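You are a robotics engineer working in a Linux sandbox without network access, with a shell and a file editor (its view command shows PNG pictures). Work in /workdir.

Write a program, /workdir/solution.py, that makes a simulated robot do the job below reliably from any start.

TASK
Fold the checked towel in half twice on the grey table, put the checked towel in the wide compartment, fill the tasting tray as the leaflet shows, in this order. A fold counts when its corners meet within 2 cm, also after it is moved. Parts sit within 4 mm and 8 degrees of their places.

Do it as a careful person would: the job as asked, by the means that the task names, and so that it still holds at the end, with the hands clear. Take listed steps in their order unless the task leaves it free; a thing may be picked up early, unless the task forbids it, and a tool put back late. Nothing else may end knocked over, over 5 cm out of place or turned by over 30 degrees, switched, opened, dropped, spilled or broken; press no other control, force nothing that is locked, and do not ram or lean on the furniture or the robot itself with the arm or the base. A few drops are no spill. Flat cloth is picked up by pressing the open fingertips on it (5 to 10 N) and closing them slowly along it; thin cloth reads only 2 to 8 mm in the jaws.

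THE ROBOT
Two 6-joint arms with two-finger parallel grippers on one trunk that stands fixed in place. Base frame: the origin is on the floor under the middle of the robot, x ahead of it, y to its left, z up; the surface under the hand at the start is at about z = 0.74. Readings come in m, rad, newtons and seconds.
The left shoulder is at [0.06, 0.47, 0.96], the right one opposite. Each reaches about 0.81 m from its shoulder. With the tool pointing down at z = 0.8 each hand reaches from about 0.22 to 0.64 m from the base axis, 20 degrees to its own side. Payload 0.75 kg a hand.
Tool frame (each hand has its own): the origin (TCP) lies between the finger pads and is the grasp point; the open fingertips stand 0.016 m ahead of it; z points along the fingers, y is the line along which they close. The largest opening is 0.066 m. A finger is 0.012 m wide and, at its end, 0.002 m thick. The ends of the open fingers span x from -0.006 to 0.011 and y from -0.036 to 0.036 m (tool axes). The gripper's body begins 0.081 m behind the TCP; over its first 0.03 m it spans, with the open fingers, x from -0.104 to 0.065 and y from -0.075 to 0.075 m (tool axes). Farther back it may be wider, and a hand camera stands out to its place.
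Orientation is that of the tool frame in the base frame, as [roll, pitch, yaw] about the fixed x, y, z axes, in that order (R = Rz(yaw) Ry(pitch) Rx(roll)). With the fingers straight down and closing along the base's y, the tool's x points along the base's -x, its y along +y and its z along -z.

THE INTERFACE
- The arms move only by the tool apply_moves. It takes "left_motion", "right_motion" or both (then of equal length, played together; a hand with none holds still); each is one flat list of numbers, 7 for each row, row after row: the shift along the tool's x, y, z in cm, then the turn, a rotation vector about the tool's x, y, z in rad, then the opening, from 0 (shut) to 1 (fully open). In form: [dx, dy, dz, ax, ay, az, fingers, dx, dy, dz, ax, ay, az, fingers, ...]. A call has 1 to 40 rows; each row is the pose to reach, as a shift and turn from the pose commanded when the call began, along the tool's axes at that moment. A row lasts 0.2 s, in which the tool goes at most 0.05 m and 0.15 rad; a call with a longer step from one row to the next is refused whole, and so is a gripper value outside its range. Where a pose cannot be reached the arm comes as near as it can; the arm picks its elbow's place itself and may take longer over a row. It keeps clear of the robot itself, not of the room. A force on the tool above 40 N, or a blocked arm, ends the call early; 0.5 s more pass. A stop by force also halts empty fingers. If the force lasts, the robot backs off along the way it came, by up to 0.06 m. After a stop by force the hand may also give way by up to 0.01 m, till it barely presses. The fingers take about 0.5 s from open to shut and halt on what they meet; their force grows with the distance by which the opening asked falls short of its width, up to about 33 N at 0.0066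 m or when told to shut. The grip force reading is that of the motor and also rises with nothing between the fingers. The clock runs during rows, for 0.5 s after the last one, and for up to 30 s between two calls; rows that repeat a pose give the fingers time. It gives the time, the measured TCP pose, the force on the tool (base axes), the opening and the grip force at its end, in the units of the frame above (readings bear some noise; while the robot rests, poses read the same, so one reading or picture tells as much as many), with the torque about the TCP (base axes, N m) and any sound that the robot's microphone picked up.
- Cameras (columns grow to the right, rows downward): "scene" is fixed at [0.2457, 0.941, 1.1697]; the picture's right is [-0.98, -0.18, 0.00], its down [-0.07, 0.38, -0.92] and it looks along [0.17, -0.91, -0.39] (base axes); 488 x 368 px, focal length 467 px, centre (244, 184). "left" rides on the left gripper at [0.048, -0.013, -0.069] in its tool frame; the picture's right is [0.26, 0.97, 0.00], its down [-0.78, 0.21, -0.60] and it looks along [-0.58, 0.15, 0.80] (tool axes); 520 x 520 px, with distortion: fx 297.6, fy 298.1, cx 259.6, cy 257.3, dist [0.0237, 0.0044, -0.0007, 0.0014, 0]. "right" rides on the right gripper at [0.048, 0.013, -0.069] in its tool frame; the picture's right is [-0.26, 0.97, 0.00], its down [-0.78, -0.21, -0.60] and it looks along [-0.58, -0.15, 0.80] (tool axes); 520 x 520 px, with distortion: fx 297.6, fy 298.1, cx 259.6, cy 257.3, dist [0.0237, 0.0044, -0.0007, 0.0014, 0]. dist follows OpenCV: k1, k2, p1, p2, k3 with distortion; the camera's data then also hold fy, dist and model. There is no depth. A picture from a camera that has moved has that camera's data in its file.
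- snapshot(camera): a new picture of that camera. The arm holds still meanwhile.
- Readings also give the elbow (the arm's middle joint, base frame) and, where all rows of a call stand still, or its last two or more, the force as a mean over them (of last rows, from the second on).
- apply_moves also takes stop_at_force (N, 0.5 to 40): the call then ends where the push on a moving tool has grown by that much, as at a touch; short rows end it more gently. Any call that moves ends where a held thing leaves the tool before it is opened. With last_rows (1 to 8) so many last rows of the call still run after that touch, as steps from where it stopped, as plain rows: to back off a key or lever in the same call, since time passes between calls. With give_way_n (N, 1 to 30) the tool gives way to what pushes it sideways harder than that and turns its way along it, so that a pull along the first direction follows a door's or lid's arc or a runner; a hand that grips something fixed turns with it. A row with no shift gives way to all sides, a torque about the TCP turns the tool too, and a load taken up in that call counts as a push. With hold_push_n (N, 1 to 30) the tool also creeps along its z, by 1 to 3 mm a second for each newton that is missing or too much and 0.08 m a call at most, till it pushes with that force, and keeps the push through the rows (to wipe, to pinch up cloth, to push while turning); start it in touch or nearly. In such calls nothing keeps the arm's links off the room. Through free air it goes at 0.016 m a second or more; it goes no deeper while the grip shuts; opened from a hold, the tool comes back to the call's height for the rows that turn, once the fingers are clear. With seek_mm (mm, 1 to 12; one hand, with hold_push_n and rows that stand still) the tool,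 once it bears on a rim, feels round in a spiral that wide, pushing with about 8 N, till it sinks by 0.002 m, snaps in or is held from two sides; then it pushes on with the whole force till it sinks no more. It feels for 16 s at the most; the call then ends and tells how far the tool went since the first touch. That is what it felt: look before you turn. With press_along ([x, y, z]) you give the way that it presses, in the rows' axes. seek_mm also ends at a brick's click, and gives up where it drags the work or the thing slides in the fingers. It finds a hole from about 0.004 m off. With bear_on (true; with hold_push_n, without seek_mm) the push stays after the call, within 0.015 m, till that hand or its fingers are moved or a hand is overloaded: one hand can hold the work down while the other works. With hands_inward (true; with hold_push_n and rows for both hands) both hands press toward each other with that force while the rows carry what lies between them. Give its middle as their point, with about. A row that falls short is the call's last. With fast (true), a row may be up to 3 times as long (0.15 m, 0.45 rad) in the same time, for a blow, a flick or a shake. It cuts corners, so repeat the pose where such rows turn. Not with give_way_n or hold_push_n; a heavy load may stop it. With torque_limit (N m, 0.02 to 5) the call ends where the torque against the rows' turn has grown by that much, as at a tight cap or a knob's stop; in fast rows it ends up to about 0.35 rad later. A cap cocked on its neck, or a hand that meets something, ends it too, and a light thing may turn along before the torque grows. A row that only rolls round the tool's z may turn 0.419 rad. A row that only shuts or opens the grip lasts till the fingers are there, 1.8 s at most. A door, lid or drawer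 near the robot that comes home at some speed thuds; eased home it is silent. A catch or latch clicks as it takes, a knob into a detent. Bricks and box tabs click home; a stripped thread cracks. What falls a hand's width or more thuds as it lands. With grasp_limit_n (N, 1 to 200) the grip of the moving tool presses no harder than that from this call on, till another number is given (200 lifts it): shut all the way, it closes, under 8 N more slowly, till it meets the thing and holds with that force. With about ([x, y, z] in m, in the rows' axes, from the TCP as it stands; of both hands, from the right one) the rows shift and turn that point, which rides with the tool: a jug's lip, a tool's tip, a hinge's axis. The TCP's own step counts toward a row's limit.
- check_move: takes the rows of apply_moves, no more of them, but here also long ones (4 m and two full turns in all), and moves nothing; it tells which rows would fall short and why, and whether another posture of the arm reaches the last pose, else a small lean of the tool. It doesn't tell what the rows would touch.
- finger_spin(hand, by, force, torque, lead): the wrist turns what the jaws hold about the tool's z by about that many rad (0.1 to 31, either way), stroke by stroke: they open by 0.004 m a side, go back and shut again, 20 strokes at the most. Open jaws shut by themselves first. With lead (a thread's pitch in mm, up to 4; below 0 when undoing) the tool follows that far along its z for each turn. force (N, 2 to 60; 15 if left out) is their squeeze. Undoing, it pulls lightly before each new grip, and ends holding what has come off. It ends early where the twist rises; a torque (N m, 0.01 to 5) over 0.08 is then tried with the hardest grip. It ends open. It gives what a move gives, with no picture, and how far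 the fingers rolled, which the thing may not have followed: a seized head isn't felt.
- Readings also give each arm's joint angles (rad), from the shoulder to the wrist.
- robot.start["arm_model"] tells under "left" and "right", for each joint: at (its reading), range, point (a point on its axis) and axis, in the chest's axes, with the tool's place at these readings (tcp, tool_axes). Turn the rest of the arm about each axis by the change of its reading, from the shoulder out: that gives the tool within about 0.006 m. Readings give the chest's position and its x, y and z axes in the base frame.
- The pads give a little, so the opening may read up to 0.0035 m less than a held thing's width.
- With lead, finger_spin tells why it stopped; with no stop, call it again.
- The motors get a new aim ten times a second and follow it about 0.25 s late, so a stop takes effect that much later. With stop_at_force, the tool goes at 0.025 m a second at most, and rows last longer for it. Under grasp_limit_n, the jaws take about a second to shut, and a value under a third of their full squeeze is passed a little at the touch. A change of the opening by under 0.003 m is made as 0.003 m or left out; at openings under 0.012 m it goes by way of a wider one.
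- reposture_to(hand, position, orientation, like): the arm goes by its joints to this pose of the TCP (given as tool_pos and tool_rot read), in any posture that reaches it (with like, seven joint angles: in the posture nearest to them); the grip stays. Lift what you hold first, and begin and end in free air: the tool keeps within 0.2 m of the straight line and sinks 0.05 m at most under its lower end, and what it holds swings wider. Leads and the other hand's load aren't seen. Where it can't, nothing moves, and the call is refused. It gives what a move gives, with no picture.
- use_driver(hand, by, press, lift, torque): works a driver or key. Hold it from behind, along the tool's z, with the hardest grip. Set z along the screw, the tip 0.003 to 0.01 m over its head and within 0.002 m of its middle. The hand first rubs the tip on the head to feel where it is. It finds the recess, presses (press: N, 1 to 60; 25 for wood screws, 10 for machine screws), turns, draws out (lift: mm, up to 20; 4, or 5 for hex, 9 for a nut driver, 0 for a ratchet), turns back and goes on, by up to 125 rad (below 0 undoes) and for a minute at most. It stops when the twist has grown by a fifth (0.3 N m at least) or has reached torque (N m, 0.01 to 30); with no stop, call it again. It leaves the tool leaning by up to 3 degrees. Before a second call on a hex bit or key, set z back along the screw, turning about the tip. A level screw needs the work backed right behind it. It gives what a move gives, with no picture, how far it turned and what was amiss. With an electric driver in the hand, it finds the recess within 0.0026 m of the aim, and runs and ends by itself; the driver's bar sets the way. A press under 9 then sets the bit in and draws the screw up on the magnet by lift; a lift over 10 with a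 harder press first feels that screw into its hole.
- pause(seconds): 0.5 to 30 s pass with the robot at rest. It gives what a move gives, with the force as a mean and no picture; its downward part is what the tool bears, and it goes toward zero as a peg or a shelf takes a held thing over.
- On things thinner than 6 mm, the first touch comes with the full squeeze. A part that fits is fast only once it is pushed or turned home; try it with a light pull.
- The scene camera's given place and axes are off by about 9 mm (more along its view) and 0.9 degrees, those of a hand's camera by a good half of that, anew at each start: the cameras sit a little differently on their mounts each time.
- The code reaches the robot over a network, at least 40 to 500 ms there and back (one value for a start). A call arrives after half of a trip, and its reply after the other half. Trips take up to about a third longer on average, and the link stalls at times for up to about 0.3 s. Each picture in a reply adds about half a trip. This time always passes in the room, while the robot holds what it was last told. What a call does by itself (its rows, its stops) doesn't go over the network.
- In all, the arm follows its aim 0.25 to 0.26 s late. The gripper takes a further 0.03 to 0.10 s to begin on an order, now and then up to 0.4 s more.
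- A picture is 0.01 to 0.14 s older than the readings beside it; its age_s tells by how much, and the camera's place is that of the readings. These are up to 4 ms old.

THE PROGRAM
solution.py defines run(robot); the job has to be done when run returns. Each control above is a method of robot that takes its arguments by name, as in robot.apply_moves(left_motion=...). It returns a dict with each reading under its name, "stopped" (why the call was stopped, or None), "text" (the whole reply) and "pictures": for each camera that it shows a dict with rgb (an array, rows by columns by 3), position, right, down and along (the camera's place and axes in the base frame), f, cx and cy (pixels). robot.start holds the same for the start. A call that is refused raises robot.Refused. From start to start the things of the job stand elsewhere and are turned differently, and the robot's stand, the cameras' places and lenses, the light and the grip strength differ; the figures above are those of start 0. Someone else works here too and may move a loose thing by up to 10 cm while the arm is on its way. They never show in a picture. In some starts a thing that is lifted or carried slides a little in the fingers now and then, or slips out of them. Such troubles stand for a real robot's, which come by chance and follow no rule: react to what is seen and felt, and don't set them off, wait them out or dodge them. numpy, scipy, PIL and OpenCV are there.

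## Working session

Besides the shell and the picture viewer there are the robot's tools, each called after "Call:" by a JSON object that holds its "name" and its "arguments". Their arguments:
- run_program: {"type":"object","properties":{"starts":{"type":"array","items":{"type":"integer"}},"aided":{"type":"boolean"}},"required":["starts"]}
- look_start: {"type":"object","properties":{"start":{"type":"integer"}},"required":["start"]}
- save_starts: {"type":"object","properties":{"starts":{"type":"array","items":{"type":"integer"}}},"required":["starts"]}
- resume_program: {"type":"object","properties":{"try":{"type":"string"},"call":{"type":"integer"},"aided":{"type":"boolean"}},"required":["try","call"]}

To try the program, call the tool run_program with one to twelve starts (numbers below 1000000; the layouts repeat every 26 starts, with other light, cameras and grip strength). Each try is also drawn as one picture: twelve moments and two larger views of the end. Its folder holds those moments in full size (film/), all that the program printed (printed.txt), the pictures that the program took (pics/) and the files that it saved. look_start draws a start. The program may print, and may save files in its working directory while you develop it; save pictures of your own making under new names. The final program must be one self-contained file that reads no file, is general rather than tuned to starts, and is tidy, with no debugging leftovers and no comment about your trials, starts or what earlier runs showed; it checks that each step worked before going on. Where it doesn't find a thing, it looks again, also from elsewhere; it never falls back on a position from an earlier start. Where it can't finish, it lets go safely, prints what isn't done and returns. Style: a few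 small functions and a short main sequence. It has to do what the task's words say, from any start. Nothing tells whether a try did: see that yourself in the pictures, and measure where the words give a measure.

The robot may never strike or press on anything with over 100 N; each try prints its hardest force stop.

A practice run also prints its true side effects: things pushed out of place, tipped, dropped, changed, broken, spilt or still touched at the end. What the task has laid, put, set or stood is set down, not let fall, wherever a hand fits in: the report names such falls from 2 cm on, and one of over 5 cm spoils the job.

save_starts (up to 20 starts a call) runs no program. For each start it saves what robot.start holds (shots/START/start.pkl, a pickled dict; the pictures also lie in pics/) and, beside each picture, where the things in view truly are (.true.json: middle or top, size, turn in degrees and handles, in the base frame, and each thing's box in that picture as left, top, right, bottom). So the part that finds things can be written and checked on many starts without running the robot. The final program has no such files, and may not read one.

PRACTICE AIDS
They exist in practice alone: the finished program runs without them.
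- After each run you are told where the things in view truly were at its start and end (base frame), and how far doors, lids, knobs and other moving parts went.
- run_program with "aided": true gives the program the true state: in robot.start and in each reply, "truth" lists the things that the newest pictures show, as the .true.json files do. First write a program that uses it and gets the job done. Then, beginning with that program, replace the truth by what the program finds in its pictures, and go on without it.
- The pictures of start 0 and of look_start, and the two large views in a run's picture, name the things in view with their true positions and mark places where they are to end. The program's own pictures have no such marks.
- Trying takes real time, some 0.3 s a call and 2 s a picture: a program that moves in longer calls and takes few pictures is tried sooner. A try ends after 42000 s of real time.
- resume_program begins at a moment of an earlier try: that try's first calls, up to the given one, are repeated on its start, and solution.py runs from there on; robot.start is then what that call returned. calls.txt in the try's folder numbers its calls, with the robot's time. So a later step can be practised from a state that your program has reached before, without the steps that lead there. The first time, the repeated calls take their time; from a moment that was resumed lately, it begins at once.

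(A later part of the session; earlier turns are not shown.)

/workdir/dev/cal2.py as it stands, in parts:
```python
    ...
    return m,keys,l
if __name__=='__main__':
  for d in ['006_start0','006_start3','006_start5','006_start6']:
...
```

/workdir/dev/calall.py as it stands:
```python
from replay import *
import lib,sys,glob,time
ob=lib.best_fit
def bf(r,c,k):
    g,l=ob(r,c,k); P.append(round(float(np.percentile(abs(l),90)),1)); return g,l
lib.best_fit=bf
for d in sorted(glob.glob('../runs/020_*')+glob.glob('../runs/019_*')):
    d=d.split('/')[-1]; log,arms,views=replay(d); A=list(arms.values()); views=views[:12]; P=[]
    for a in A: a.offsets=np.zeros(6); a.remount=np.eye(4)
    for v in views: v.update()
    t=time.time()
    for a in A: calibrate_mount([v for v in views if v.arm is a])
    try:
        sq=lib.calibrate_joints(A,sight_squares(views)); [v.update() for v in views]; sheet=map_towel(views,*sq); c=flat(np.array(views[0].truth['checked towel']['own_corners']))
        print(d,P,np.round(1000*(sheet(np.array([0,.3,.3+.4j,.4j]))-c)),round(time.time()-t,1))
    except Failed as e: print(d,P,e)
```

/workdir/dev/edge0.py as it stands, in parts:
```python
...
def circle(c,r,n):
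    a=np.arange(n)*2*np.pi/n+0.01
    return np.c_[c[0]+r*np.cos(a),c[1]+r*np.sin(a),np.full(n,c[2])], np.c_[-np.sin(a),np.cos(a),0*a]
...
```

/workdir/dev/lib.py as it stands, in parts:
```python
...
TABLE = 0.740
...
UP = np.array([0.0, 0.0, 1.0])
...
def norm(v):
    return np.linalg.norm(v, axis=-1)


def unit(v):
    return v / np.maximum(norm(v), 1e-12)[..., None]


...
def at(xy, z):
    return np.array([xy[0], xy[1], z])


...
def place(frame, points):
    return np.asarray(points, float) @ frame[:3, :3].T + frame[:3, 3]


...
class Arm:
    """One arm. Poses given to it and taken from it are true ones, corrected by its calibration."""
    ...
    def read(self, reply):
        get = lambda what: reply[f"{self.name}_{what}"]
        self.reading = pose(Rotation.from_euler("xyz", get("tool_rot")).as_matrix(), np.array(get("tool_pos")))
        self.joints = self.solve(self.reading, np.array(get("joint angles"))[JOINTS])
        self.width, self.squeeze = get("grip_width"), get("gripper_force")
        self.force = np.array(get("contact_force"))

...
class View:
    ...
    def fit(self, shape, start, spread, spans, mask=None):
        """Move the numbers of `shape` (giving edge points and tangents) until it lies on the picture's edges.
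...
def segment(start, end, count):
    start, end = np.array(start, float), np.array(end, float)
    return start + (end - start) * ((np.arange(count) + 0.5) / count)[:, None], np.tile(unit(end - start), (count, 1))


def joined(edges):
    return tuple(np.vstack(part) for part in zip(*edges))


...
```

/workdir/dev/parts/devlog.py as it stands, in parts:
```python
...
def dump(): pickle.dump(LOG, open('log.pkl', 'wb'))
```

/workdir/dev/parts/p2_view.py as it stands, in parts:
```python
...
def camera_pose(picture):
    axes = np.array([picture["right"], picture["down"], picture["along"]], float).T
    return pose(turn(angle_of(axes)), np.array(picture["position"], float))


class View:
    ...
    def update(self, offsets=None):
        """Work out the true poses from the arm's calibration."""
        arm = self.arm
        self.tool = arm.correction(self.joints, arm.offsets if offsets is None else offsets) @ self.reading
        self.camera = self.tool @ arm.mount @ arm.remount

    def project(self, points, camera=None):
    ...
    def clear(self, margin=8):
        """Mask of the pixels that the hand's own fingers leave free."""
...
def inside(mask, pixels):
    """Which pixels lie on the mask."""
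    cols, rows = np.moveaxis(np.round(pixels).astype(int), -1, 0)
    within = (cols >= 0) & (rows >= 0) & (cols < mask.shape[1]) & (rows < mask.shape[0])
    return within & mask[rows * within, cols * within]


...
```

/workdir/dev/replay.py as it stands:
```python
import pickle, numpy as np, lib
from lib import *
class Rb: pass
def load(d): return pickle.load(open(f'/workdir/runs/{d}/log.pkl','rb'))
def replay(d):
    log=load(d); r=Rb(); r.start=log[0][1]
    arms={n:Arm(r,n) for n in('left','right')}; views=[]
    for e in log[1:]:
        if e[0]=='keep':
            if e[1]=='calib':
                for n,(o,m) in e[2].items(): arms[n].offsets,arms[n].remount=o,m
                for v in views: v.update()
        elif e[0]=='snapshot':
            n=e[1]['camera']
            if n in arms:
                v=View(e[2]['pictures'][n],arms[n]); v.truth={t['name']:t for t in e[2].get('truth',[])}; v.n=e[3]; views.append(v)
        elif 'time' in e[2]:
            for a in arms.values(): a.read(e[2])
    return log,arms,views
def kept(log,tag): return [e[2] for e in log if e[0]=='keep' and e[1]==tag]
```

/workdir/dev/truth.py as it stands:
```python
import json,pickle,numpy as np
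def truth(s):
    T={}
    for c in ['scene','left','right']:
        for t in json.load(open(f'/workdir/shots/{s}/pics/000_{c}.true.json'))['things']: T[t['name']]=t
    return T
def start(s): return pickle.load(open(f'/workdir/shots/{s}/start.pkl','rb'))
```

```bash
cd /workdir/dev; cat parts/exp7.py | tail -30; python3 - <<'E'
from replay import *
import cv2
for s in (0,1):
    log,arms,views=replay(f'010_start{s}')
    for i,v in enumerate(views): print(s,i,v.n,v.arm.name,np.round(v.camera[:3,3],3),np.round(v.camera[:3,2],2))
E
python3 -c "
import json
for t in json.load(open('/workdir/shots/0/pics/000_scene.true.json')) if True else []: print(t)
" 2>/dev/null | cut -c1-400; ls /workdir/shots/0/pics
```

```text
        mid = (far+near)/2; y1 = -.08j + mid.real; ln = 15*(mode == 'top')
        carry(goals, mid, [(mid, .05, 0)]); shot(robot, 'lift')
        carry(goals, mid, [(y1+.205j, .215, -yaw, ln)]); shot(robot, 'hang'); note('  forces', [a.force for a in goals], [a.width for a in goals])
        carry(goals, mid, [(y1+.19j, .185, -yaw, ln), (y1+.095j, .09, -yaw, ln/2), (y1-.005j, .012, -yaw)]); shot(robot, 'laid')
        letgo(arms, .5); shot(robot, 'fold2')
        move({L: L.nearest(pose(aim(-10, -60), xyz(y1+.26j-.06, .90))), R: R.nearest(pose(aim(-10, 60), xyz(y1-.06j-.06, .90)))}); L.look(); R.look()
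        move({L: pose(aim(-15,0), np.array([.33,.32,1.0]))}); L.look()
        c = flat(corners(robot)) + gauge
        crease = c.mean() - .075 - .197j; note('crease', crease, 'planned', y1-.025j)
        plans = {R: edge_path(crease, -1j, 15, 0, overlap3, still=still3)}
        move({R: shifted(plans[R][0][0], .05*UP)}); R.look()
        goals = pinch(robot, plans); R.look()
        tray = robot.thing('tasting tray')['centre']; home = tray[0]+1j*(tray[1]-.041) + gauge
        mid = flat(place(goals[R], TIP))
        carry(goals, mid, [(mid+.02j, .05, 0), (mid+.06j, .15, 0), (mid+.03j, .25, 0)]); shot(robot, 'hang')
        carry(goals, mid, [(home+.10, .25, -90)], step=.02); shot(robot, 'turned')
        carry(goals, mid, [(home+.10, .19, -90), (home+.0, .095, -90), (home-.095, .022, -90)])
        letgo([R], .5); move({R: pose(aim(-15, 0), xyz(home-.08, .93))}); R.look(); shot(robot, 'end')
        block = tray[0]+1j*(tray[1]+.10) + gauge
        move({R: R.nearest(pose(aim(-10, 0), xyz(block-.10, .90))), L: L.nearest(pose(aim(-15,0), np.array([.5,.35,1.0])))}); R.look(); L.look()
        move({R: R.nearest(pose(aim(0, 90), xyz(block-.06j, .88))), L: L.nearest(pose(aim(0,-40), np.array([.42,.42,.95])))}); R.look(); L.look()
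        for name in ('honey pot', 'honey dipper', 'pot lid', 'pale honey jar', 'dark honey jar'):
            t = robot.thing(name)
            if not t: continue
            p = flat(np.array(t['centre'])) + gauge; h = np.degrees(np.angle(p-(.06+.47j)))
            move({L: L.nearest(pose(aim(10, h), xyz(p-.03*np.exp(1j*np.radians(h)), .90)))}); L.look()
    except Failed as e:
        import traceback; note(traceback.format_exc()[-700:])
    finally:
        dump()
0 0 2 left [0.296 0.125 1.088] [ 0.34  0.11 -0.93]
0 1 3 right [ 0.303 -0.134  1.078] [ 0.35 -0.21 -0.91]
0 2 5 left [0.229 0.09  0.996] [ 0.29  0.29 -0.91]
0 3 6 right [ 0.236 -0.105  0.98 ] [ 0.33 -0.36 -0.87]
0 4 8 left [0.205 0.154 0.947] [ 0.82 -0.29 -0.49]
0 5 9 right [ 0.216 -0.162  0.945] [ 0.84  0.26 -0.48]
0 6 11 left [0.377 0.25  1.02 ] [ 0.12 -0.49 -0.86]
0 7 12 right [ 0.376 -0.261  1.016] [ 0.11  0.39 -0.91]
0 8 14 left [0.293 0.418 1.002] [ 0.39 -0.76 -0.51]
0 9 15 right [ 0.284 -0.425  0.999] [ 0.33  0.74 -0.59]
0 10 17 left [0.272 0.148 1.015] [ 0.29 -0.03 -0.96]
0 11 18 right [ 0.276 -0.161  1.01 ] [ 0.31 -0.06 -0.95]
0 12 34 left [0.276 0.167 0.971] [ 0.35  0.15 -0.93]
0 13 35 right [ 0.279 -0.131  0.967] [ 0.35 -0.14 -0.93]
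0 14 37 left [0.364 0.256 0.953] [ 0.16 -0.58 -0.8 ]
0 15 38 right [ 0.362 -0.217  0.947] [ 0.14  0.58 -0.8 ]
0 16 51 left [0.399 0.093 0.788] [ 0.18 -0.95 -0.25]
0 17 52 right [0.238 0.024 0.788] [ 0.96 -0.12 -0.26]
0 18 65 left [0.275 0.206 0.98 ] [ 0.36 -0.32 -0.88]
0 19 66 right [ 0.273 -0.161  0.978] [ 0.34  0.31 -0.89]
0 20 68 left [0.3   0.313 1.083] [ 0.34  0.15 -0.93]
0 21 70 right [ 0.292 -0.121  0.864] [ 0.77 -0.11 -0.63]
0 22 75 right [ 0.294 -0.092  0.816] [ 0.77 -0.12 -0.63]
0 23 88 right [ 0.3   -0.388  1.006] [ 0.35 -0.13 -0.93]
0 24 91 right [ 0.272 -0.25   0.973] [ 0.44 -0.14 -0.89]
0 25 92 left [0.473 0.339 1.086] [ 0.35  0.14 -0.93]
0 26 94 right [ 0.393 -0.363  0.948] [ 0.14  0.58 -0.8 ]
0 27 95 left [0.374 0.444 1.019] [ 0.54 -0.25 -0.8 ]
0 28 97 left [0.58  0.267 0.961] [ 0.71 -0.11 -0.69]
0 29 99 left [0.415 0.321 0.961] [ 0.71 -0.11 -0.7 ]
0 30 101 left [0.34  0.392 0.964] [ 0.73 -0.03 -0.68]
0 31 103 left [0.238 0.352 0.962] [ 0.69 -0.24 -0.68]
0 32 105 left [0.395 0.466 0.958] [ 0.7   0.17 -0.7 ]
1 0 2 left [0.303 0.122 1.058] [ 0.38  0.19 -0.9 ]
1 1 3 right [ 0.302 -0.132  1.085] [ 0.37 -0.18 -0.91]
1 2 5 left [0.301 0.044 0.976] [ 0.35  0.31 -0.88]
1 3 6 right [ 0.301 -0.138  0.993] [ 0.34 -0.34 -0.87]
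1 4 8 left [0.282 0.097 0.933] [ 0.83 -0.31 -0.47]
1 5 9 right [ 0.278 -0.206  0.95 ] [ 0.82  0.3  -0.48]
1 6 11 left [0.443 0.203 1.009] [ 0.15 -0.43 -0.89]
1 7 12 right [ 0.451 -0.299  1.028] [ 0.11  0.41 -0.91]
1 8 14 left [0.359 0.373 0.993] [ 0.36 -0.73 -0.58]
1 9 15 right [ 0.359 -0.471  1.008] [ 0.33  0.74 -0.58]
1 10 17 left [0.342 0.099 0.998] [ 0.35  0.02 -0.94]
1 11 18 right [ 0.347 -0.195  1.018] [ 0.32 -0.04 -0.95]
1 12 33 left [0.282 0.163 0.958] [ 0.34  0.15 -0.93]
1 13 34 right [ 0.282 -0.132  0.972] [ 0.35 -0.15 -0.93]
1 14 36 left [0.362 0.251 0.939] [ 0.16 -0.57 -0.81]
1 15 37 right [ 0.368 -0.216  0.957] [ 0.16  0.58 -0.8 ]
1 16 50 left [0.395 0.081 0.78 ] [ 0.19 -0.95 -0.26]
1 17 51 right [0.234 0.022 0.791] [ 0.96 -0.11 -0.26]
1 18 64 left [0.271 0.198 0.97 ] [ 0.35 -0.3  -0.89]
1 19 65 right [ 0.275 -0.166  0.985] [ 0.34  0.31 -0.89]
1 20 67 left [0.301 0.305 1.068] [ 0.35  0.15 -0.93]
1 21 69 right [ 0.288 -0.15   0.873] [ 0.77 -0.11 -0.63]
1 22 76 right [ 0.289 -0.122  0.821] [ 0.77 -0.12 -0.63]
1 23 89 right [ 0.303 -0.388  1.015] [ 0.35 -0.15 -0.93]
1 24 92 right [ 0.276 -0.25   0.983] [ 0.43 -0.15 -0.89]
1 25 93 left [0.476 0.337 1.068] [ 0.34  0.15 -0.93]
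1 26 95 right [ 0.398 -0.365  0.957] [ 0.15  0.58 -0.8 ]
1 27 96 left [0.375 0.432 1.01 ] [ 0.53 -0.25 -0.81]
1 28 98 left [0.532 0.434 0.949] [ 0.71  0.11 -0.7 ]
1 29 100 left [0.56  0.276 0.95 ] [ 0.71 -0.09 -0.7 ]
1 30 102 left [0.366 0.315 0.949] [ 0.7  -0.15 -0.7 ]
1 31 104 left [0.249 0.377 0.954] [ 0.72 -0.11 -0.69]
1 32 106 left [0.211 0.324 0.95 ] [ 0.63 -0.33 -0.7 ]
time_s
things
000_left.json
000_left.png
000_left.true.json
000_right.json
000_right.png
000_right.true.json
000_scene.json
000_scene.png
000_scene.true.json
```

```bash
cd /workdir/dev; python3 - <<'E'
from replay import *
import cv2, json
print(json.dumps(json.load(open('/workdir/shots/0/pics/000_scene.true.json'))['things'])[:3000])
log,arms,views=replay('010_start0')
ims=[cv2.rotate(views[i].rgb,cv2.ROTATE_180) for i in (20,25,27,28,29,30)]
cv2.imwrite('m.png',np.vstack([np.hstack(ims[:3]),np.hstack(ims[3:])])[...,::-1])
E
```

```text
[{"name": "checked towel", "centre": [0.386, 0.019, 0.741], "corners": [[0.231, -0.188, 0.741], [0.532, -0.186, 0.741], [0.535, 0.216, 0.741], [0.233, 0.214, 0.742]], "top_z": 0.742, "own_corners": [[0.231, -0.188, 0.741], [0.532, -0.186, 0.741], [0.535, 0.216, 0.741], [0.233, 0.214, 0.742]], "lies_open": 1.0, "box": [163, 163, 333, 252]}, {"name": "grey table", "top": [0.585, -0.05, 0.74], "size": [1.34, 0.73], "yaw": -90.0}, {"name": "wide compartment", "top": [0.41, -0.396, 0.748], "size": [0.194, 0.27], "yaw": -90.0}, {"name": "honey pot", "centre": [0.7, 0.238, 0.77], "size": [0.058, 0.058, 0.06], "yaw": 88.0, "tilt": 0, "foot_top_z": [0.74, 0.8], "box": [54, 200, 92, 243]}, {"name": "honey dipper", "centre": [0.509, 0.302, 0.803], "size": [0.021, 0.021, 0.115], "yaw": -83.0, "tilt": 0, "foot_top_z": [0.746, 0.861], "box": [151, 198, 165, 252]}, {"name": "pot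 lid", "centre": [0.434, 0.385, 0.753], "size": [0.058, 0.058, 0.026], "yaw": 16.0, "tilt": 0, "foot_top_z": [0.74, 0.766], "box": [168, 279, 207, 308]}, {"name": "pale honey jar", "centre": [0.325, 0.314, 0.765], "size": [0.044, 0.044, 0.051], "yaw": 99.0, "tilt": 0, "foot_top_z": [0.74, 0.791], "box": [253, 246, 281, 287]}, {"name": "amber honey jar", "centre": [0.415, 0.292, 0.765], "size": [0.044, 0.044, 0.051], "yaw": 18.0, "tilt": 0, "foot_top_z": [0.74, 0.791], "box": [201, 234, 228, 273]}, {"name": "dark honey jar", "centre": [0.494, 0.485, 0.765], "size": [0.044, 0.044, 0.051], "yaw": 90.0, "tilt": 0, "foot_top_z": [0.74, 0.791], "box": [101, 299, 139, 350]}, {"name": "tasting tray", "centre": [0.41, -0.355, 0.755], "size": [0.296, 0.29, 0.03], "yaw": -90.0, "tilt": 0, "foot_top_z": [0.74, 0.77], "box": [210, 120, 324, 167]}, {"name": "dipper stand", "centre": [0.509, 0.302, 0.755], "size": [0.048, 0.048, 0.03], "yaw": -83.0, "tilt": 0, "foot_top_z": [0.74, 0.77], "box": [146, 244, 174, 272]}]
```

View /workdir/dev/m.png

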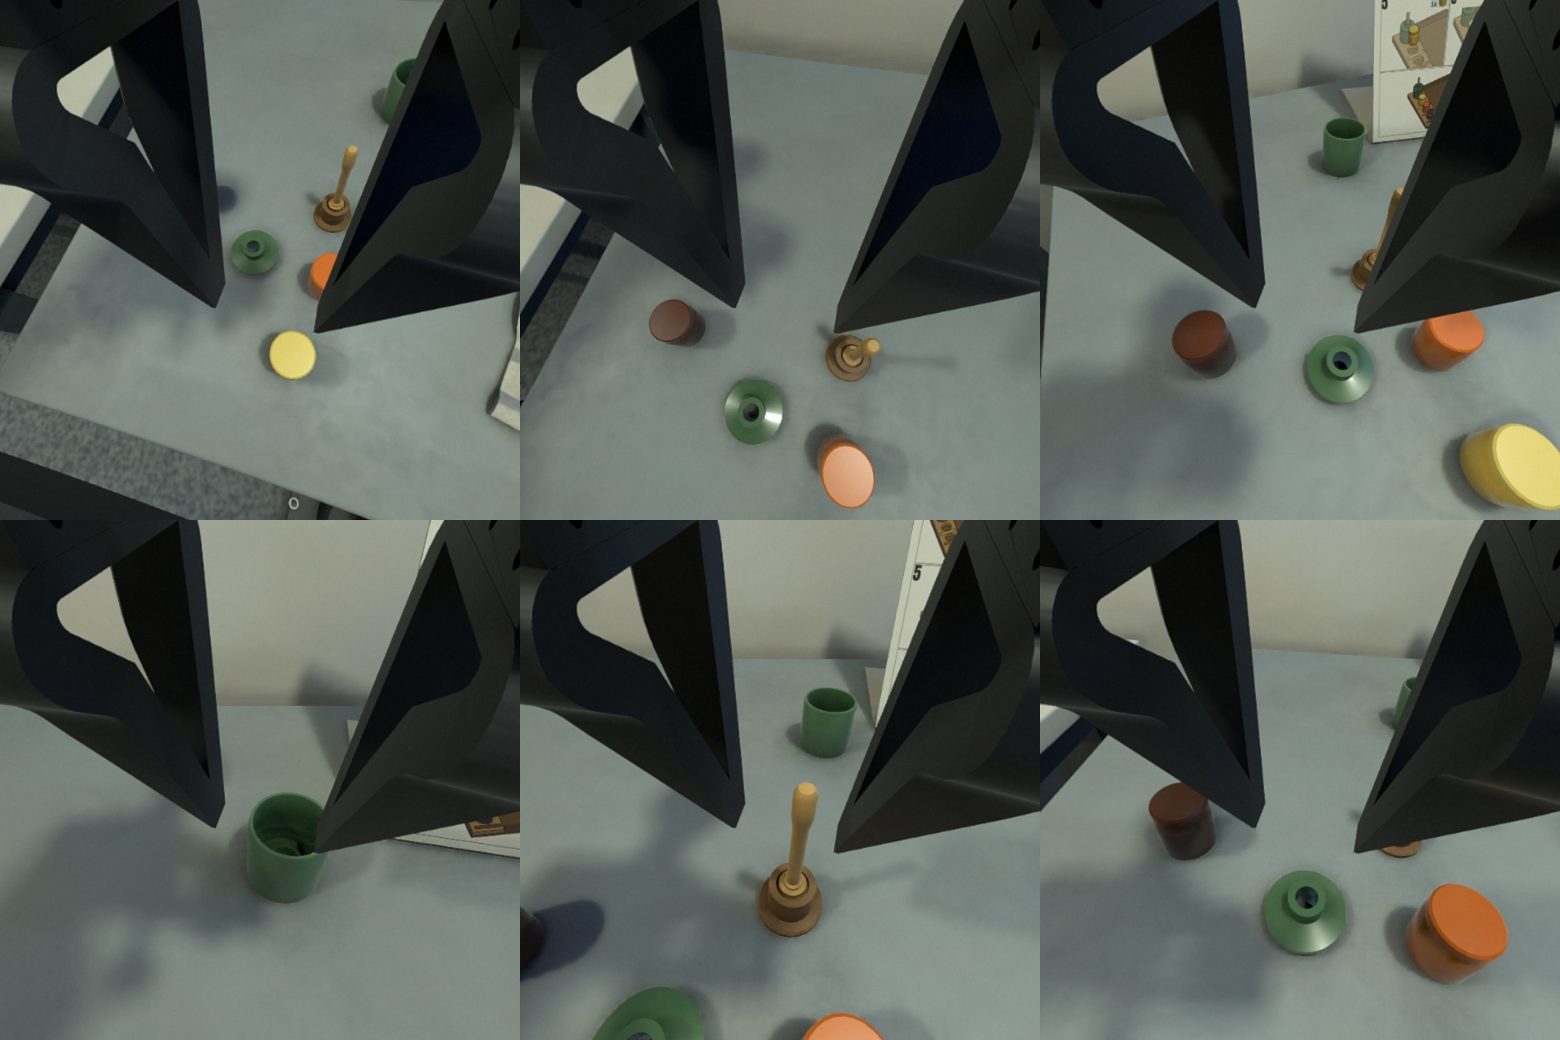

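```bash
cd /workdir/dev; cat > zoomparts.py <<'E'
from replay import *
import cv2,sys
names=('honey pot','pot lid','honey dipper','amber honey jar')
rows={n:[] for n in names}
for s in (0,1,4,7,8,10):
    log,arms,views=replay(f'010_start{s}')
    T={}
    for v in views: T.update(v.truth)
    g=kept(log,'gauge'); g=g[0] if g else 0
    for n in names:
        c=np.array(T[n]['centre'])+[np.real(g),np.imag(g),0]
        best=None
        for v in views:
            if v.arm.name!='left': continue
            d=norm(c-v.camera[:3,3]); px=v.project(c); R=(.066 if 'dip' in n else .046)*298/d
            ring=px+.75*R*np.c_[np.cos(np.arange(12)*.52),np.sin(np.arange(12)*.52)]
            ok=inside(v.clear(2),ring).mean()
            if (c-v.camera[:3,3])@v.camera[:3,2]>0 and (best is None or ok**4/d>best[0]): best=(ok**4/d,v,px,R)
        _,v,px,R=best
        M=np.array([[-130/R,0,130+130/R*px[0]],[0,-130/R,130+130/R*px[1]]])
        im=cv2.warpAffine(v.rgb,M,(260,260),flags=cv2.INTER_CUBIC)
        rows[n].append((255*(im/255.)**.7).astype(np.uint8))
cv2.imwrite('m.png',np.vstack([np.hstack(r) for r in rows.values()])[...,::-1])
E
python3 zoomparts.py
```

```text
(no output)
```

View /workdir/dev/m.png

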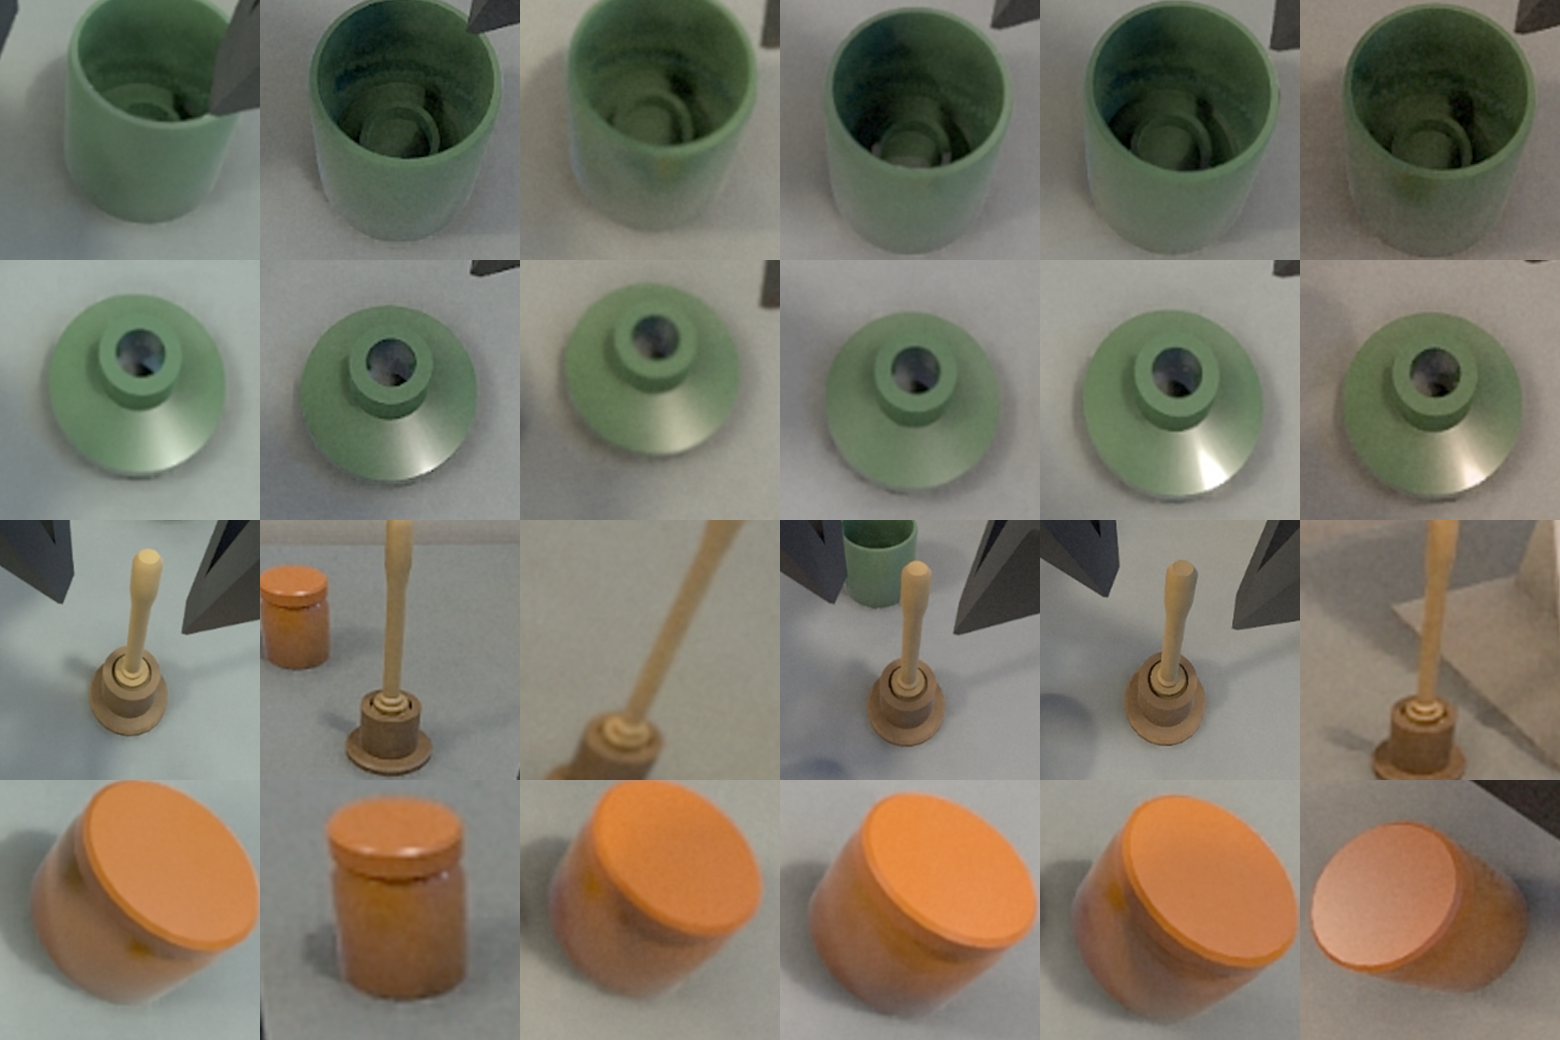

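```bash
cd /workdir/dev; cat > handshape.py <<'E'
from replay import *
import cv2,glob
from truth import *
# scene pictures with the hands close to the camera
out=[]
for d in ['020_start%d'%s for s in (0,1,4,7,8,10,11,12,16,3,9)]:
    log=load(d); r=Rb(); r.start=log[0][1]; arms={n:Arm(r,n) for n in('left','right')}
    for e in log[1:]:
        if e[0]=='keep' and e[1]=='calib':
            for n,(o,m) in e[2].items(): arms[n].offsets=o
        elif e[0]=='snapshot' and e[1]['camera']=='scene':
            p=e[2]['pictures']['scene']; C=camera_pose(p)
            for a in arms.values():
                T=a.tool; c=place(np.linalg.inv(C)@T,[0,0,-.09]); px=c[:2]/c[2]*p['f']+[p['cx'],p['cy']]; R=.16*p['f']/c[2]
                if c[2]>0 and R*.6<px[0]<488-R*.6 and R*.6<px[1]<368-R*.6:
                    v=unit(C[:3,3]-T[:3,3])@T[:3,:3]; out.append((c[2],v,p,C,T,px,R))
        elif e[0]!='keep' and 'time' in e[2]:
            for a in arms.values(): a.read(e[2])
ims=[]
for want in ([0,1,0],[0,-1,0],[1,0,0],[-1,0,0],[-.7,.7,0],[.7,.7,0]):
    _,v,p,C,T,px,R=min(out,key=lambda o:o[0]*(1+3*norm(o[1]-want)))
    k=260/R; M=np.array([[k,0,260-k*px[0]],[0,k,260-k*px[1]]]); im=cv2.warpAffine(p['rgb'],M,(520,520),flags=cv2.INTER_CUBIC); im=(255*(im/255.)**.5).astype(np.uint8)
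    pr=lambda q:(lambda c:np.int32((c[...,:2]/c[...,2:]*p['f']+[p['cx'],p['cy']]-px)*k+260))(place(np.linalg.inv(C)@T,q))
    for z in (-.081,-.111):
        cv2.polylines(im,[pr(np.array([[-.104,-.075,z],[.065,-.075,z],[.065,.075,z],[-.104,.075,z]]))],True,(255,0,0),1)
    for q,col in (([0,0,0],(0,255,0)),([.048,0,-.069],(0,0,255)),([0,0,-.2],(255,255,0))): cv2.circle(im,tuple(map(int,pr(np.array(q)))),4,col,-1)
    cv2.putText(im,str(v.round(1)),(5,20),0,.6,(255,0,0),2); ims.append(im)
cv2.imwrite('m.png',np.vstack([np.hstack(ims[:3]),np.hstack(ims[3:])])[...,::-1])
E
python3 handshape.py
```

```text
(no output)
```

View /workdir/dev/m.png

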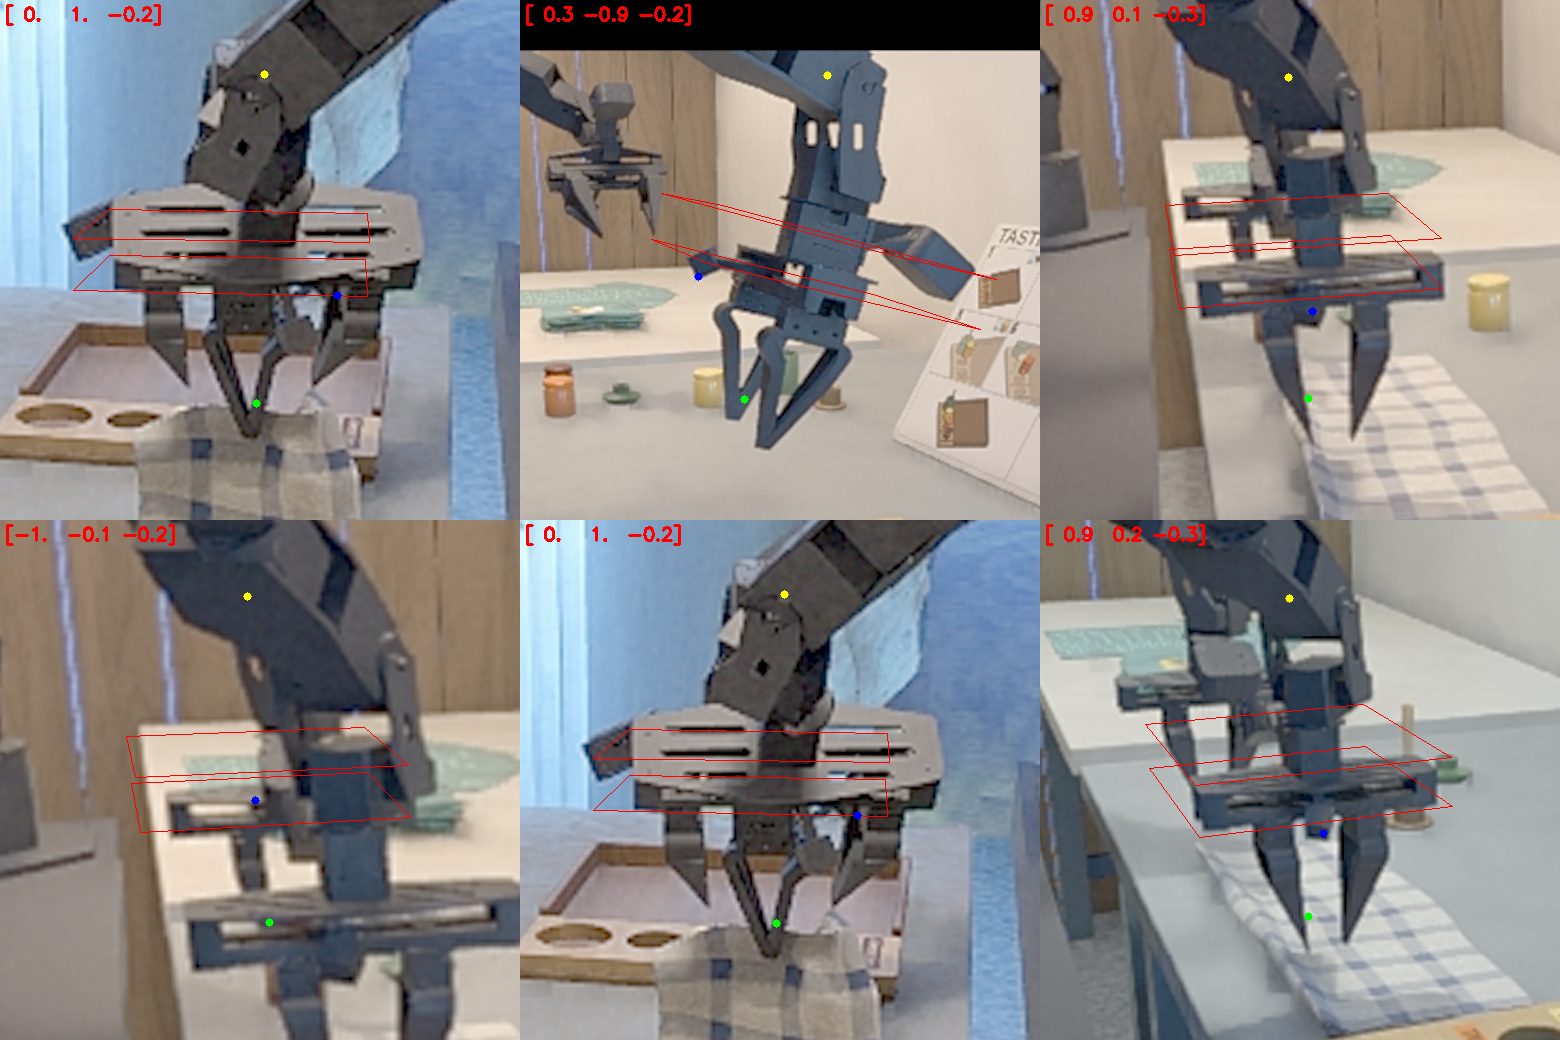

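```bash
cd /workdir/dev
cat > mkviews.py <<'E'
"""cache calibrated left/right views with truth shifted into the arm's gauge"""
from replay import *
import glob,pickle,os
out=[]
for d in sorted(glob.glob('../runs/010_*')+glob.glob('../runs/012_*')+glob.glob('../runs/020_*')):
    d=d.split('/')[-1]; log,arms,views=replay(d)
    if not kept(log,'calib'): continue
    T={t['name']:t for t in log[0][1].get('truth',[])}
    for v in views: T={**v.truth,**T}
    g=kept(log,'gauge'); print(d,len(views),g,len(T))
E
python3 mkviews.py; du -sh ../runs; df -h /workdir | tail -1
```

```text
010_start0 33 [np.complex128(-0.004621879028157437-0.005059512574729738j)] 12
010_start1 33 [np.complex128(-0.00044076575358677206-0.002920395841366538j)] 13
010_start10 33 [np.complex128(0.006871061130693995+0.001726881346743106j)] 12
010_start2 16 [np.complex128(-0.001464896004130023-0.0023431349509354174j)] 13
010_start3 18 [np.complex128(-0.002671587030768488-0.002098151320738359j)] 12
010_start4 33 [np.complex128(0.007099882559898685-0.006828087194085085j)] 12
010_start7 33 [np.complex128(-0.006860145381358811+0.0006696302136640908j)] 13
010_start8 33 [np.complex128(0.0014425627918560752+0.0015174054008210702j)] 13
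012_start0 26 [np.complex128(-0.004004933703666835-0.005906868548858281j)] 12
012_start1 16 [np.complex128(-0.0009125268718466334-0.002129107753570947j)] 13
012_start10 26 [np.complex128(0.007733181683854368+0.0023341682497708682j)] 12
012_start2 16 [np.complex128(-0.0004953178656552093-0.0008122955464409387j)] 13
012_start3 16 [np.complex128(-0.0030433287881995036-0.0027721102550654353j)] 12
012_start4 26 [np.complex128(0.00963998835274392-0.00490914982381549j)] 12
012_start5 16 [np.complex128(0.012210260900631917+0.002186948700221278j)] 12
012_start6 16 [np.complex128(0.0001995018552815725+0.0027649603068033365j)] 12
012_start7 16 [np.complex128(-0.007277259470484229-0.00039346181034873723j)] 13
012_start8 26 [np.complex128(0.0010760729978200184+0.0014996801239690605j)] 13
020_start0 31 [np.complex128(-0.00502701731896546-0.008156812060347185j)] 12
020_start1 37 [np.complex128(-0.0009803654613211449-0.002215995248970669j)] 13
020_start10 37 [np.complex128(0.006728280854859853+0.003013977417559245j)] 12
020_start11 37 [np.complex128(0.00018555788212404334+0.0012300143638753688j)] 12
020_start12 37 [np.complex128(-9.050655980015476e-05-0.0012099464719664693j)] 12
020_start16 31 [np.complex128(0.000763991642404635-0.003690737934501427j)] 12
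020_start3 34 [np.complex128(-0.002334875241413681-0.0034430746499996626j)] 12
020_start4 37 [np.complex128(0.006701181710960111-0.0068371469822401665j)] 12
020_start7 37 [np.complex128(-0.007442861340967603+0.0005198705867393016j)] 13
020_start8 34 [np.complex128(0.0012926374669415472+0.0017885014302366359j)] 13
020_start9 31 [np.complex128(0.0035428682215465634+0.0016437725334494113j)] 12
5.2G	../runs
/dev/vda        252G  6.8G   75G   9% /
```

```bash
cd /workdir/dev; cat > col0.py <<'E'
import json,glob,cv2,numpy as np
from collections import defaultdict
S=defaultdict(list); tiles=defaultdict(list)
for s in range(40):
    for cam in ('left',):
        f=f'/workdir/shots/{s}/pics/000_{cam}'
        im=cv2.imread(f+'.png')[...,::-1]; T=json.load(open(f+'.true.json'))['things']
        for t in T:
            if 'box' in t and any(k in t['name'] for k in('honey','lid','stand')):
                l,u,r,b=t['box']; c=((l+r)//2,(u+b)//2); R=int(max(r-l,b-u)*.7)+2
                p=cv2.getRectSubPix(np.ascontiguousarray(im),(2*R,2*R),c); tiles[t['name']].append(cv2.resize(p,(78,78)))
rows=[]
for n,t in tiles.items():
    print(n,len(t)); t=(t+[np.zeros((78,78,3),np.uint8)]*20)[:20]; rows.append(np.hstack(t))
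cv2.imwrite('m.png',np.vstack(rows)[...,::-1])
E
python3 col0.py
```

```text
honey pot 24
honey dipper 24
pot lid 23
pale honey jar 30
amber honey jar 22
dark honey jar 23
dipper stand 21
```

View /workdir/dev/m.png

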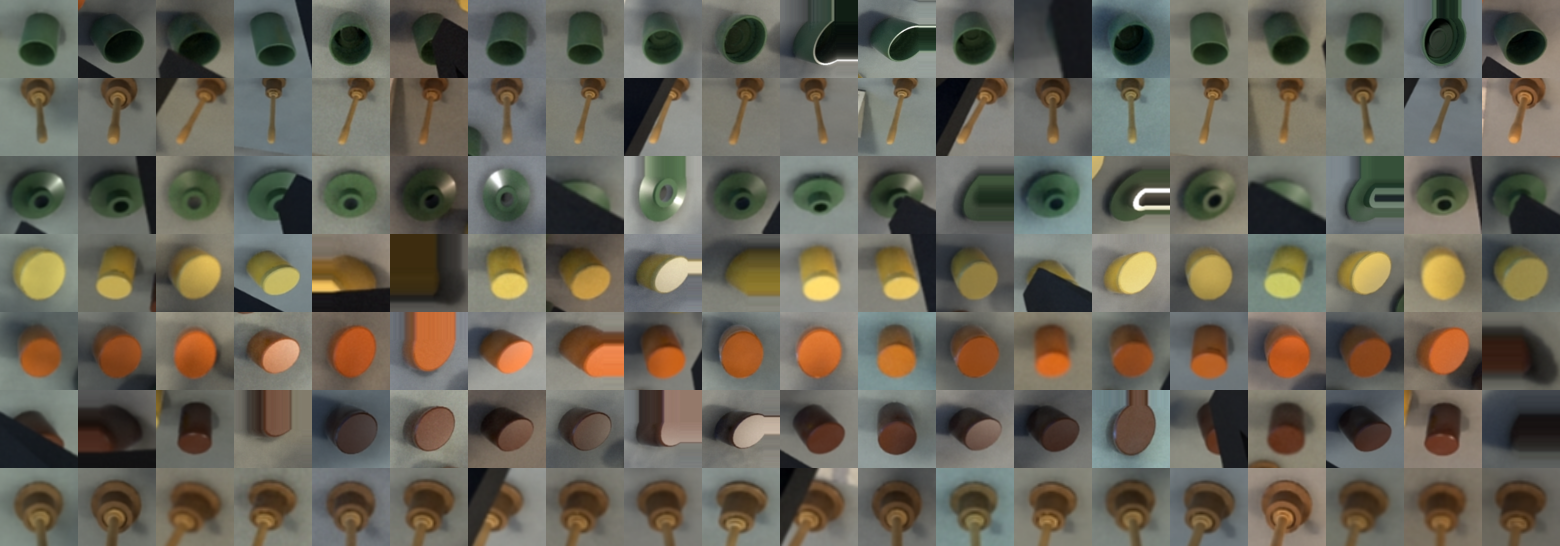

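```bash
cd /workdir/dev; cat > mkviews.py <<'E'
"""cache calibrated views with the truth shifted into the arm's gauge"""
from replay import *
import glob,pickle
out={}
for d in sorted(glob.glob('../runs/010_*')+glob.glob('../runs/012_start[56]')+glob.glob('../runs/020_*')):
    d=d.split('/')[-1]; log,arms,views=replay(d)
    if not kept(log,'calib'): continue
    T={t['name']:t for t in log[0][1].get('truth',[])}
    for v in views: T={**v.truth,**T}
    g=kept(log,'gauge')[0]
    for a in arms.values(): a.robot=None
    keepv=[v for i,v in enumerate(views) if i<14 or d.startswith('010') and i>=20]
    for v in keepv: v.logs=None; v.truth=None
    out[d]=(keepv,{n:np.array(t['centre'])+[g.real,g.imag,0] for n,t in T.items() if 'centre' in t})
pickle.dump(out,open('views.pkl','wb'))
E
python3 mkviews.py; ls -la views.pkl; cat > vw.py <<'E'
from lib import *
import pickle
def cached(only=''):
    for d,(views,T) in pickle.load(open('/workdir/dev/views.pkl','rb')).items():
        if only not in d: continue
        for v in views: v.logs=cv2.GaussianBlur(np.log(v.rgb.astype(np.float32)+25),(0,0),.8)
        yield d,views,T
        for v in views: v.logs=None
def crop(v,c,half,size=390,gamma=.7,marks=None):
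    px=v.project(c); R=half*298/((c-v.camera[:3,3])@v.camera[:3,2]); k=size/2/R
    M=np.array([[-k,0,size/2+k*px[0]],[0,-k,size/2+k*px[1]]]); im=cv2.warpAffine(v.rgb,M,(size,size),flags=cv2.INTER_CUBIC); im=(255*(im/255.)**gamma).astype(np.uint8)
    if marks is not None:
        for p in v.project(marks): cv2.circle(im,tuple(map(int,np.round((M@[p[0],p[1],1])*8))),8,(255,0,0),-1,cv2.LINE_AA,3)
    return im
def sheet(ims,cols,f='/workdir/dev/m.png'):
    ims=list(ims); ims+=[ims[0]*0]*(-len(ims)%cols)
    cv2.imwrite(f,np.vstack([np.hstack(ims[i:i+cols]) for i in range(0,len(ims),cols)])[...,::-1])
E
cat > prof0.py <<'E'
from vw import *
import sys
def edges(rings,sides,foot,eye):
    e=eye-foot; phi=np.arctan2(e[1],e[0]); d=np.hypot(e[0],e[1]); out=[]
    for r,z,arc,n in rings:
        a=phi+arc*np.linspace(-1,1,n,endpoint=False)+arc/n
        out.append((foot+np.c_[r*np.cos(a),r*np.sin(a),z+0*a],np.c_[-np.sin(a),np.cos(a),0*a]))
    for r,z0,z1,n in sides:
        for s in (-1,1):
            a=phi+s*np.arccos(min(r/d,.99)); p=foot+[r*np.cos(a),r*np.sin(a),0]; out.append(segment(p+z0*UP,p+z1*UP,n))
    return joined(out)
P=np.pi
M={'honey pot':(lambda p:([(p[0],p[1],P,40),(p[2],p[1],P,40),(p[3],p[4],1.2,14)],[(p[5],.008,.052,10)]),[.029,.06,.026,.028,.001,.029]),
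 'pot lid':(lambda p:([(p[0],p[1],2.3,36),(p[2],p[3],P,24),(p[4],p[3],P,20),(p[2],p[5],1.2,8)],[]),[.029,.006,.012,.026,.007,.018]),
 'amber honey jar':(lambda p:([(p[0],p[1],P,40),(p[2],p[3],1.2,14),(p[4],p[5],1.2,14)],[(p[6],.006,.034,8)]),[.0205,.0505,.021,.043,.021,.001,.022]),
 'honey dipper':(lambda p:([(p[0],p[1],2.0,30),(p[2],p[3],2.4,20),(p[4],p[3],2.2,16)],[(p[5],.042,.085,12),(p[6],.102,.116,5),(p[2],.010,.026,4)]),[.024,.005,.016,.03,.012,.004,.0055])}
M['pale honey jar']=M['dark honey jar']=M['amber honey jar']
if __name__=='__main__':
  ims=[]
  data=[]
  for d,views,T in cached('010'):
    for v in views:
        if v.arm.name=='left': v.keep=v.logs; data.append((v,T))
  for name in sys.argv[1:]:
    f,p0=M[name]; c=[]
    for v,T in data:
        v.logs=v.keep; foot=at(T[name],TABLE); dist=norm(foot-v.camera[:3,3]); pts=edges(*f(p0),foot,v.camera[:3,3])[0]
        if dist<.33 and (foot-v.camera[:3,3])@v.camera[:3,2]>0 and inside(v.clear(3),v.project(pts)).mean()>.9: c.append((dist,v,foot))
    c.sort(key=lambda t:t[0]); res=[]
    for k,(dist,v,foot) in enumerate(c[:16]):
        eye=v.camera[:3,3]; m=v.clear(3)
        n,sh=v.fit(lambda n:edges(*f(p0),n,eye),foot,[.005,.005,.002],(10,6,4,3),m)
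        n,sh=v.fit(lambda n:edges(*f(n[3:]),n[:3],eye),np.r_[n,p0],[.005,.005,.0005]+[.0015]*len(p0),(4,3,2,2),m); res.append(n[3:])
        print(name,round(dist,2),np.round(1000*(n[:3]-foot),1),np.round(1000*n[3:],1),round(sh,2))
        if k<4: ims.append(crop(v,n[:3]+(.06 if 'dip' in name else .025)*UP,.06 if 'dip' in name else .045,marks=edges(*f(n[3:]),n[:3],eye)[0]))
    print(' median',np.round(1000*np.median(res,0),1),np.round(1000*np.std(res,0),1))
  sheet(ims,4)
E
python3 prof0.py 'honey pot' 'pot lid' 'amber honey jar' 'honey dipper' | grep -v "^[a-z]" ; python3 prof0.py 'pot lid' 'honey dipper' 'pale honey jar'| cut -c1-120;  python3 prof0.py 'honey pot' 'pot lid' 'amber honey jar' 'honey dipper' >/dev/null
```

```text
-rw-r--r-- 1 agent agent 302229895 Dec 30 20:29 views.pkl
 median [28.4 60.2 26.1 28.9  0.8 28.4] [0.3 0.4 0.4 0.5 0.3 0.2]
 median [29.3  7.  12.9 25.9  7.6 17.4] [0.5 0.8 0.6 1.6 0.3 1.2]
 median [21.  50.2 21.1 43.  21.1  1.1 21.2] [0.5 0.5 0.8 0.3 0.5 0.3 0.3]
 median [24.   3.8 15.9 31.3 11.   4.3  5.8] [0.3 0.5 0.1 0.6 0.7 0.1 0.1]
pot lid 0.23 [1.6 0.2 2.6] [29.8  7.2 12.9 26.9  7.7 16.2] 0.76
pot lid 0.24 [-1.  -0.8  1.9] [29.7  7.2 12.9 26.7  7.6 16.3] 0.73
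pot lid 0.24 [ 0.3 -0.4 -0.7] [28.5  6.4 11.8 26.1  7.2 17.5] 0.32
pot lid 0.24 [-0.2 -0.9  1.4] [29.3  6.9 12.7 26.9  7.5 16.3] 0.68
pot lid 0.24 [ 5.1  1.1 -1.2] [28.6  6.4 11.8 25.7  6.9 17.8] 0.5
pot lid 0.24 [-1.9 -0.4  2.3] [30.4  6.6 12.9 27.3  7.7 16.4] 0.72
pot lid 0.25 [ 2.4 -0.3  0.4] [29.1  6.8 12.9 22.3  7.6 20.9] 0.99
pot lid 0.25 [-0.2 -1.5  2.1] [29.3  8.4 13.2 24.2  7.8 17.4] 0.9
pot lid 0.27 [ 3.7 -0.3  0. ] [29.3  6.  11.2 26.1  6.8 18. ] 0.26
pot lid 0.28 [3.5 0.  1.1] [29.4  8.4 13.1 24.4  7.8 17.3] 0.86
pot lid 0.29 [ 0.3 -1.1  2.4] [29.1  7.1 13.  24.1  7.6 18.8] 0.97
pot lid 0.29 [-0.6 -0.5  1.7] [29.3  8.1 13.1 24.1  7.8 17.7] 0.9
pot lid 0.29 [-1.3 -0.4  2. ] [29.3  6.  12.9 27.8  7.6 16.3] 0.66
pot lid 0.29 [ 5.8 -2.6  1.9] [29.1  7.5 13.  24.3  7.6 18.2] 0.88
pot lid 0.3 [-0.5 -2.5  1.3] [29.4  7.3 13.  23.7  7.7 19. ] 0.91
pot lid 0.31 [ 5.  -1.4  1.6] [30.8  6.2 13.1 27.4  7.3 16.8] 0.76
 median [29.3  7.  12.9 25.9  7.6 17.4] [0.5 0.8 0.6 1.6 0.3 1.2]
honey dipper 0.23 [ 1.6 -2.   1.2] [24.1  3.9 15.9 31.3 11.   4.3  5.9] 0.94
honey dipper 0.24 [-0.  -0.  -0.8] [23.8  3.8 15.7 31.3 10.9  4.1  5.7] 0.88
honey dipper 0.24 [ 4.5 -3.4  0.9] [23.9  3.6 15.9 31.6 11.1  4.2  5.8] 0.9
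honey dipper 0.24 [ 0.2 -0.7  0.8] [24.   3.7 15.9 31.5 11.   4.3  5.8] 0.9
honey dipper 0.26 [-5.2  0.2  0.1] [23.   5.3 15.8 29.5 13.   4.4  5.8] 0.29
honey dipper 0.27 [-0.8 -0.1  1.5] [24.2  3.9 15.8 31.2 10.9  4.2  6. ] 0.91
honey dipper 0.29 [ 1.1 -0.6  0.4] [24.   4.2 16.  30.8 11.   4.6  5.9] 0.86
honey dipper 0.33 [0.8 0.  0.7] [24.1  3.7 15.8 31.5 11.   4.2  5.6] 0.98
 median [24.   3.8 15.9 31.3 11.   4.3  5.8] [0.3 0.5 0.1 0.6 0.7 0.1 0.1]
pale honey jar 0.23 [1.6 0.7 2.9] [21.  50.6 20.7 42.9 20.7  1.  21.6] 0.92
pale honey jar 0.24 [ 0.4 -0.9  1.7] [20.9 50.4 20.7 43.1 20.9  0.9 21.5] 0.92
pale honey jar 0.24 [-0.7 -0.2  2.9] [21.1 49.9 21.2 43.2 21.2  1.4 21.7] 0.94
pale honey jar 0.24 [4.1 1.4 1.9] [21.1 50.2 21.  43.1 20.7  1.1 21.6] 0.9
pale honey jar 0.24 [5.7 0.4 2.5] [21.2 50.6 20.9 42.9 20.8  1.  21.7] 0.86
pale honey jar 0.25 [-2.5 -0.5  3. ] [21.2 50.3 21.  43.  21.1  1.1 21.8] 0.92
pale honey jar 0.25 [2.  0.5 2.5] [21.2 49.9 21.1 42.8 21.2  1.7 21.8] 0.98
pale honey jar 0.26 [-2.3 -1.2  2.3] [21.2 50.3 21.  42.8 21.1  1.4 21.7] 0.94
pale honey jar 0.29 [ 5.4 -1.3 -1.2] [20.4 50.  20.5 44.2 22.5  0.5 21.8] 0.91
pale honey jar 0.29 [ 7.5 -0.5  1.5] [20.7 50.8 20.5 42.9 21.7  0.9 21.9] 0.75
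pale honey jar 0.29 [6.1 1.  2.4] [21.6 50.5 21.1 43.2 20.5  0.8 21.6] 0.92
pale honey jar 0.29 [-1.7 -1.   1.9] [21.3 49.8 20.2 43.5 21.4  1.2 21.8] 0.92
pale honey jar 0.32 [5.7 0.9 2.1] [20.2 51.  21.4 42.7 21.4  0.9 21.2] 0.86
 median [21.1 50.3 21.  43.  21.1  1.  21.7] [0.4 0.4 0.3 0.4 0.5 0.3 0.2]
```

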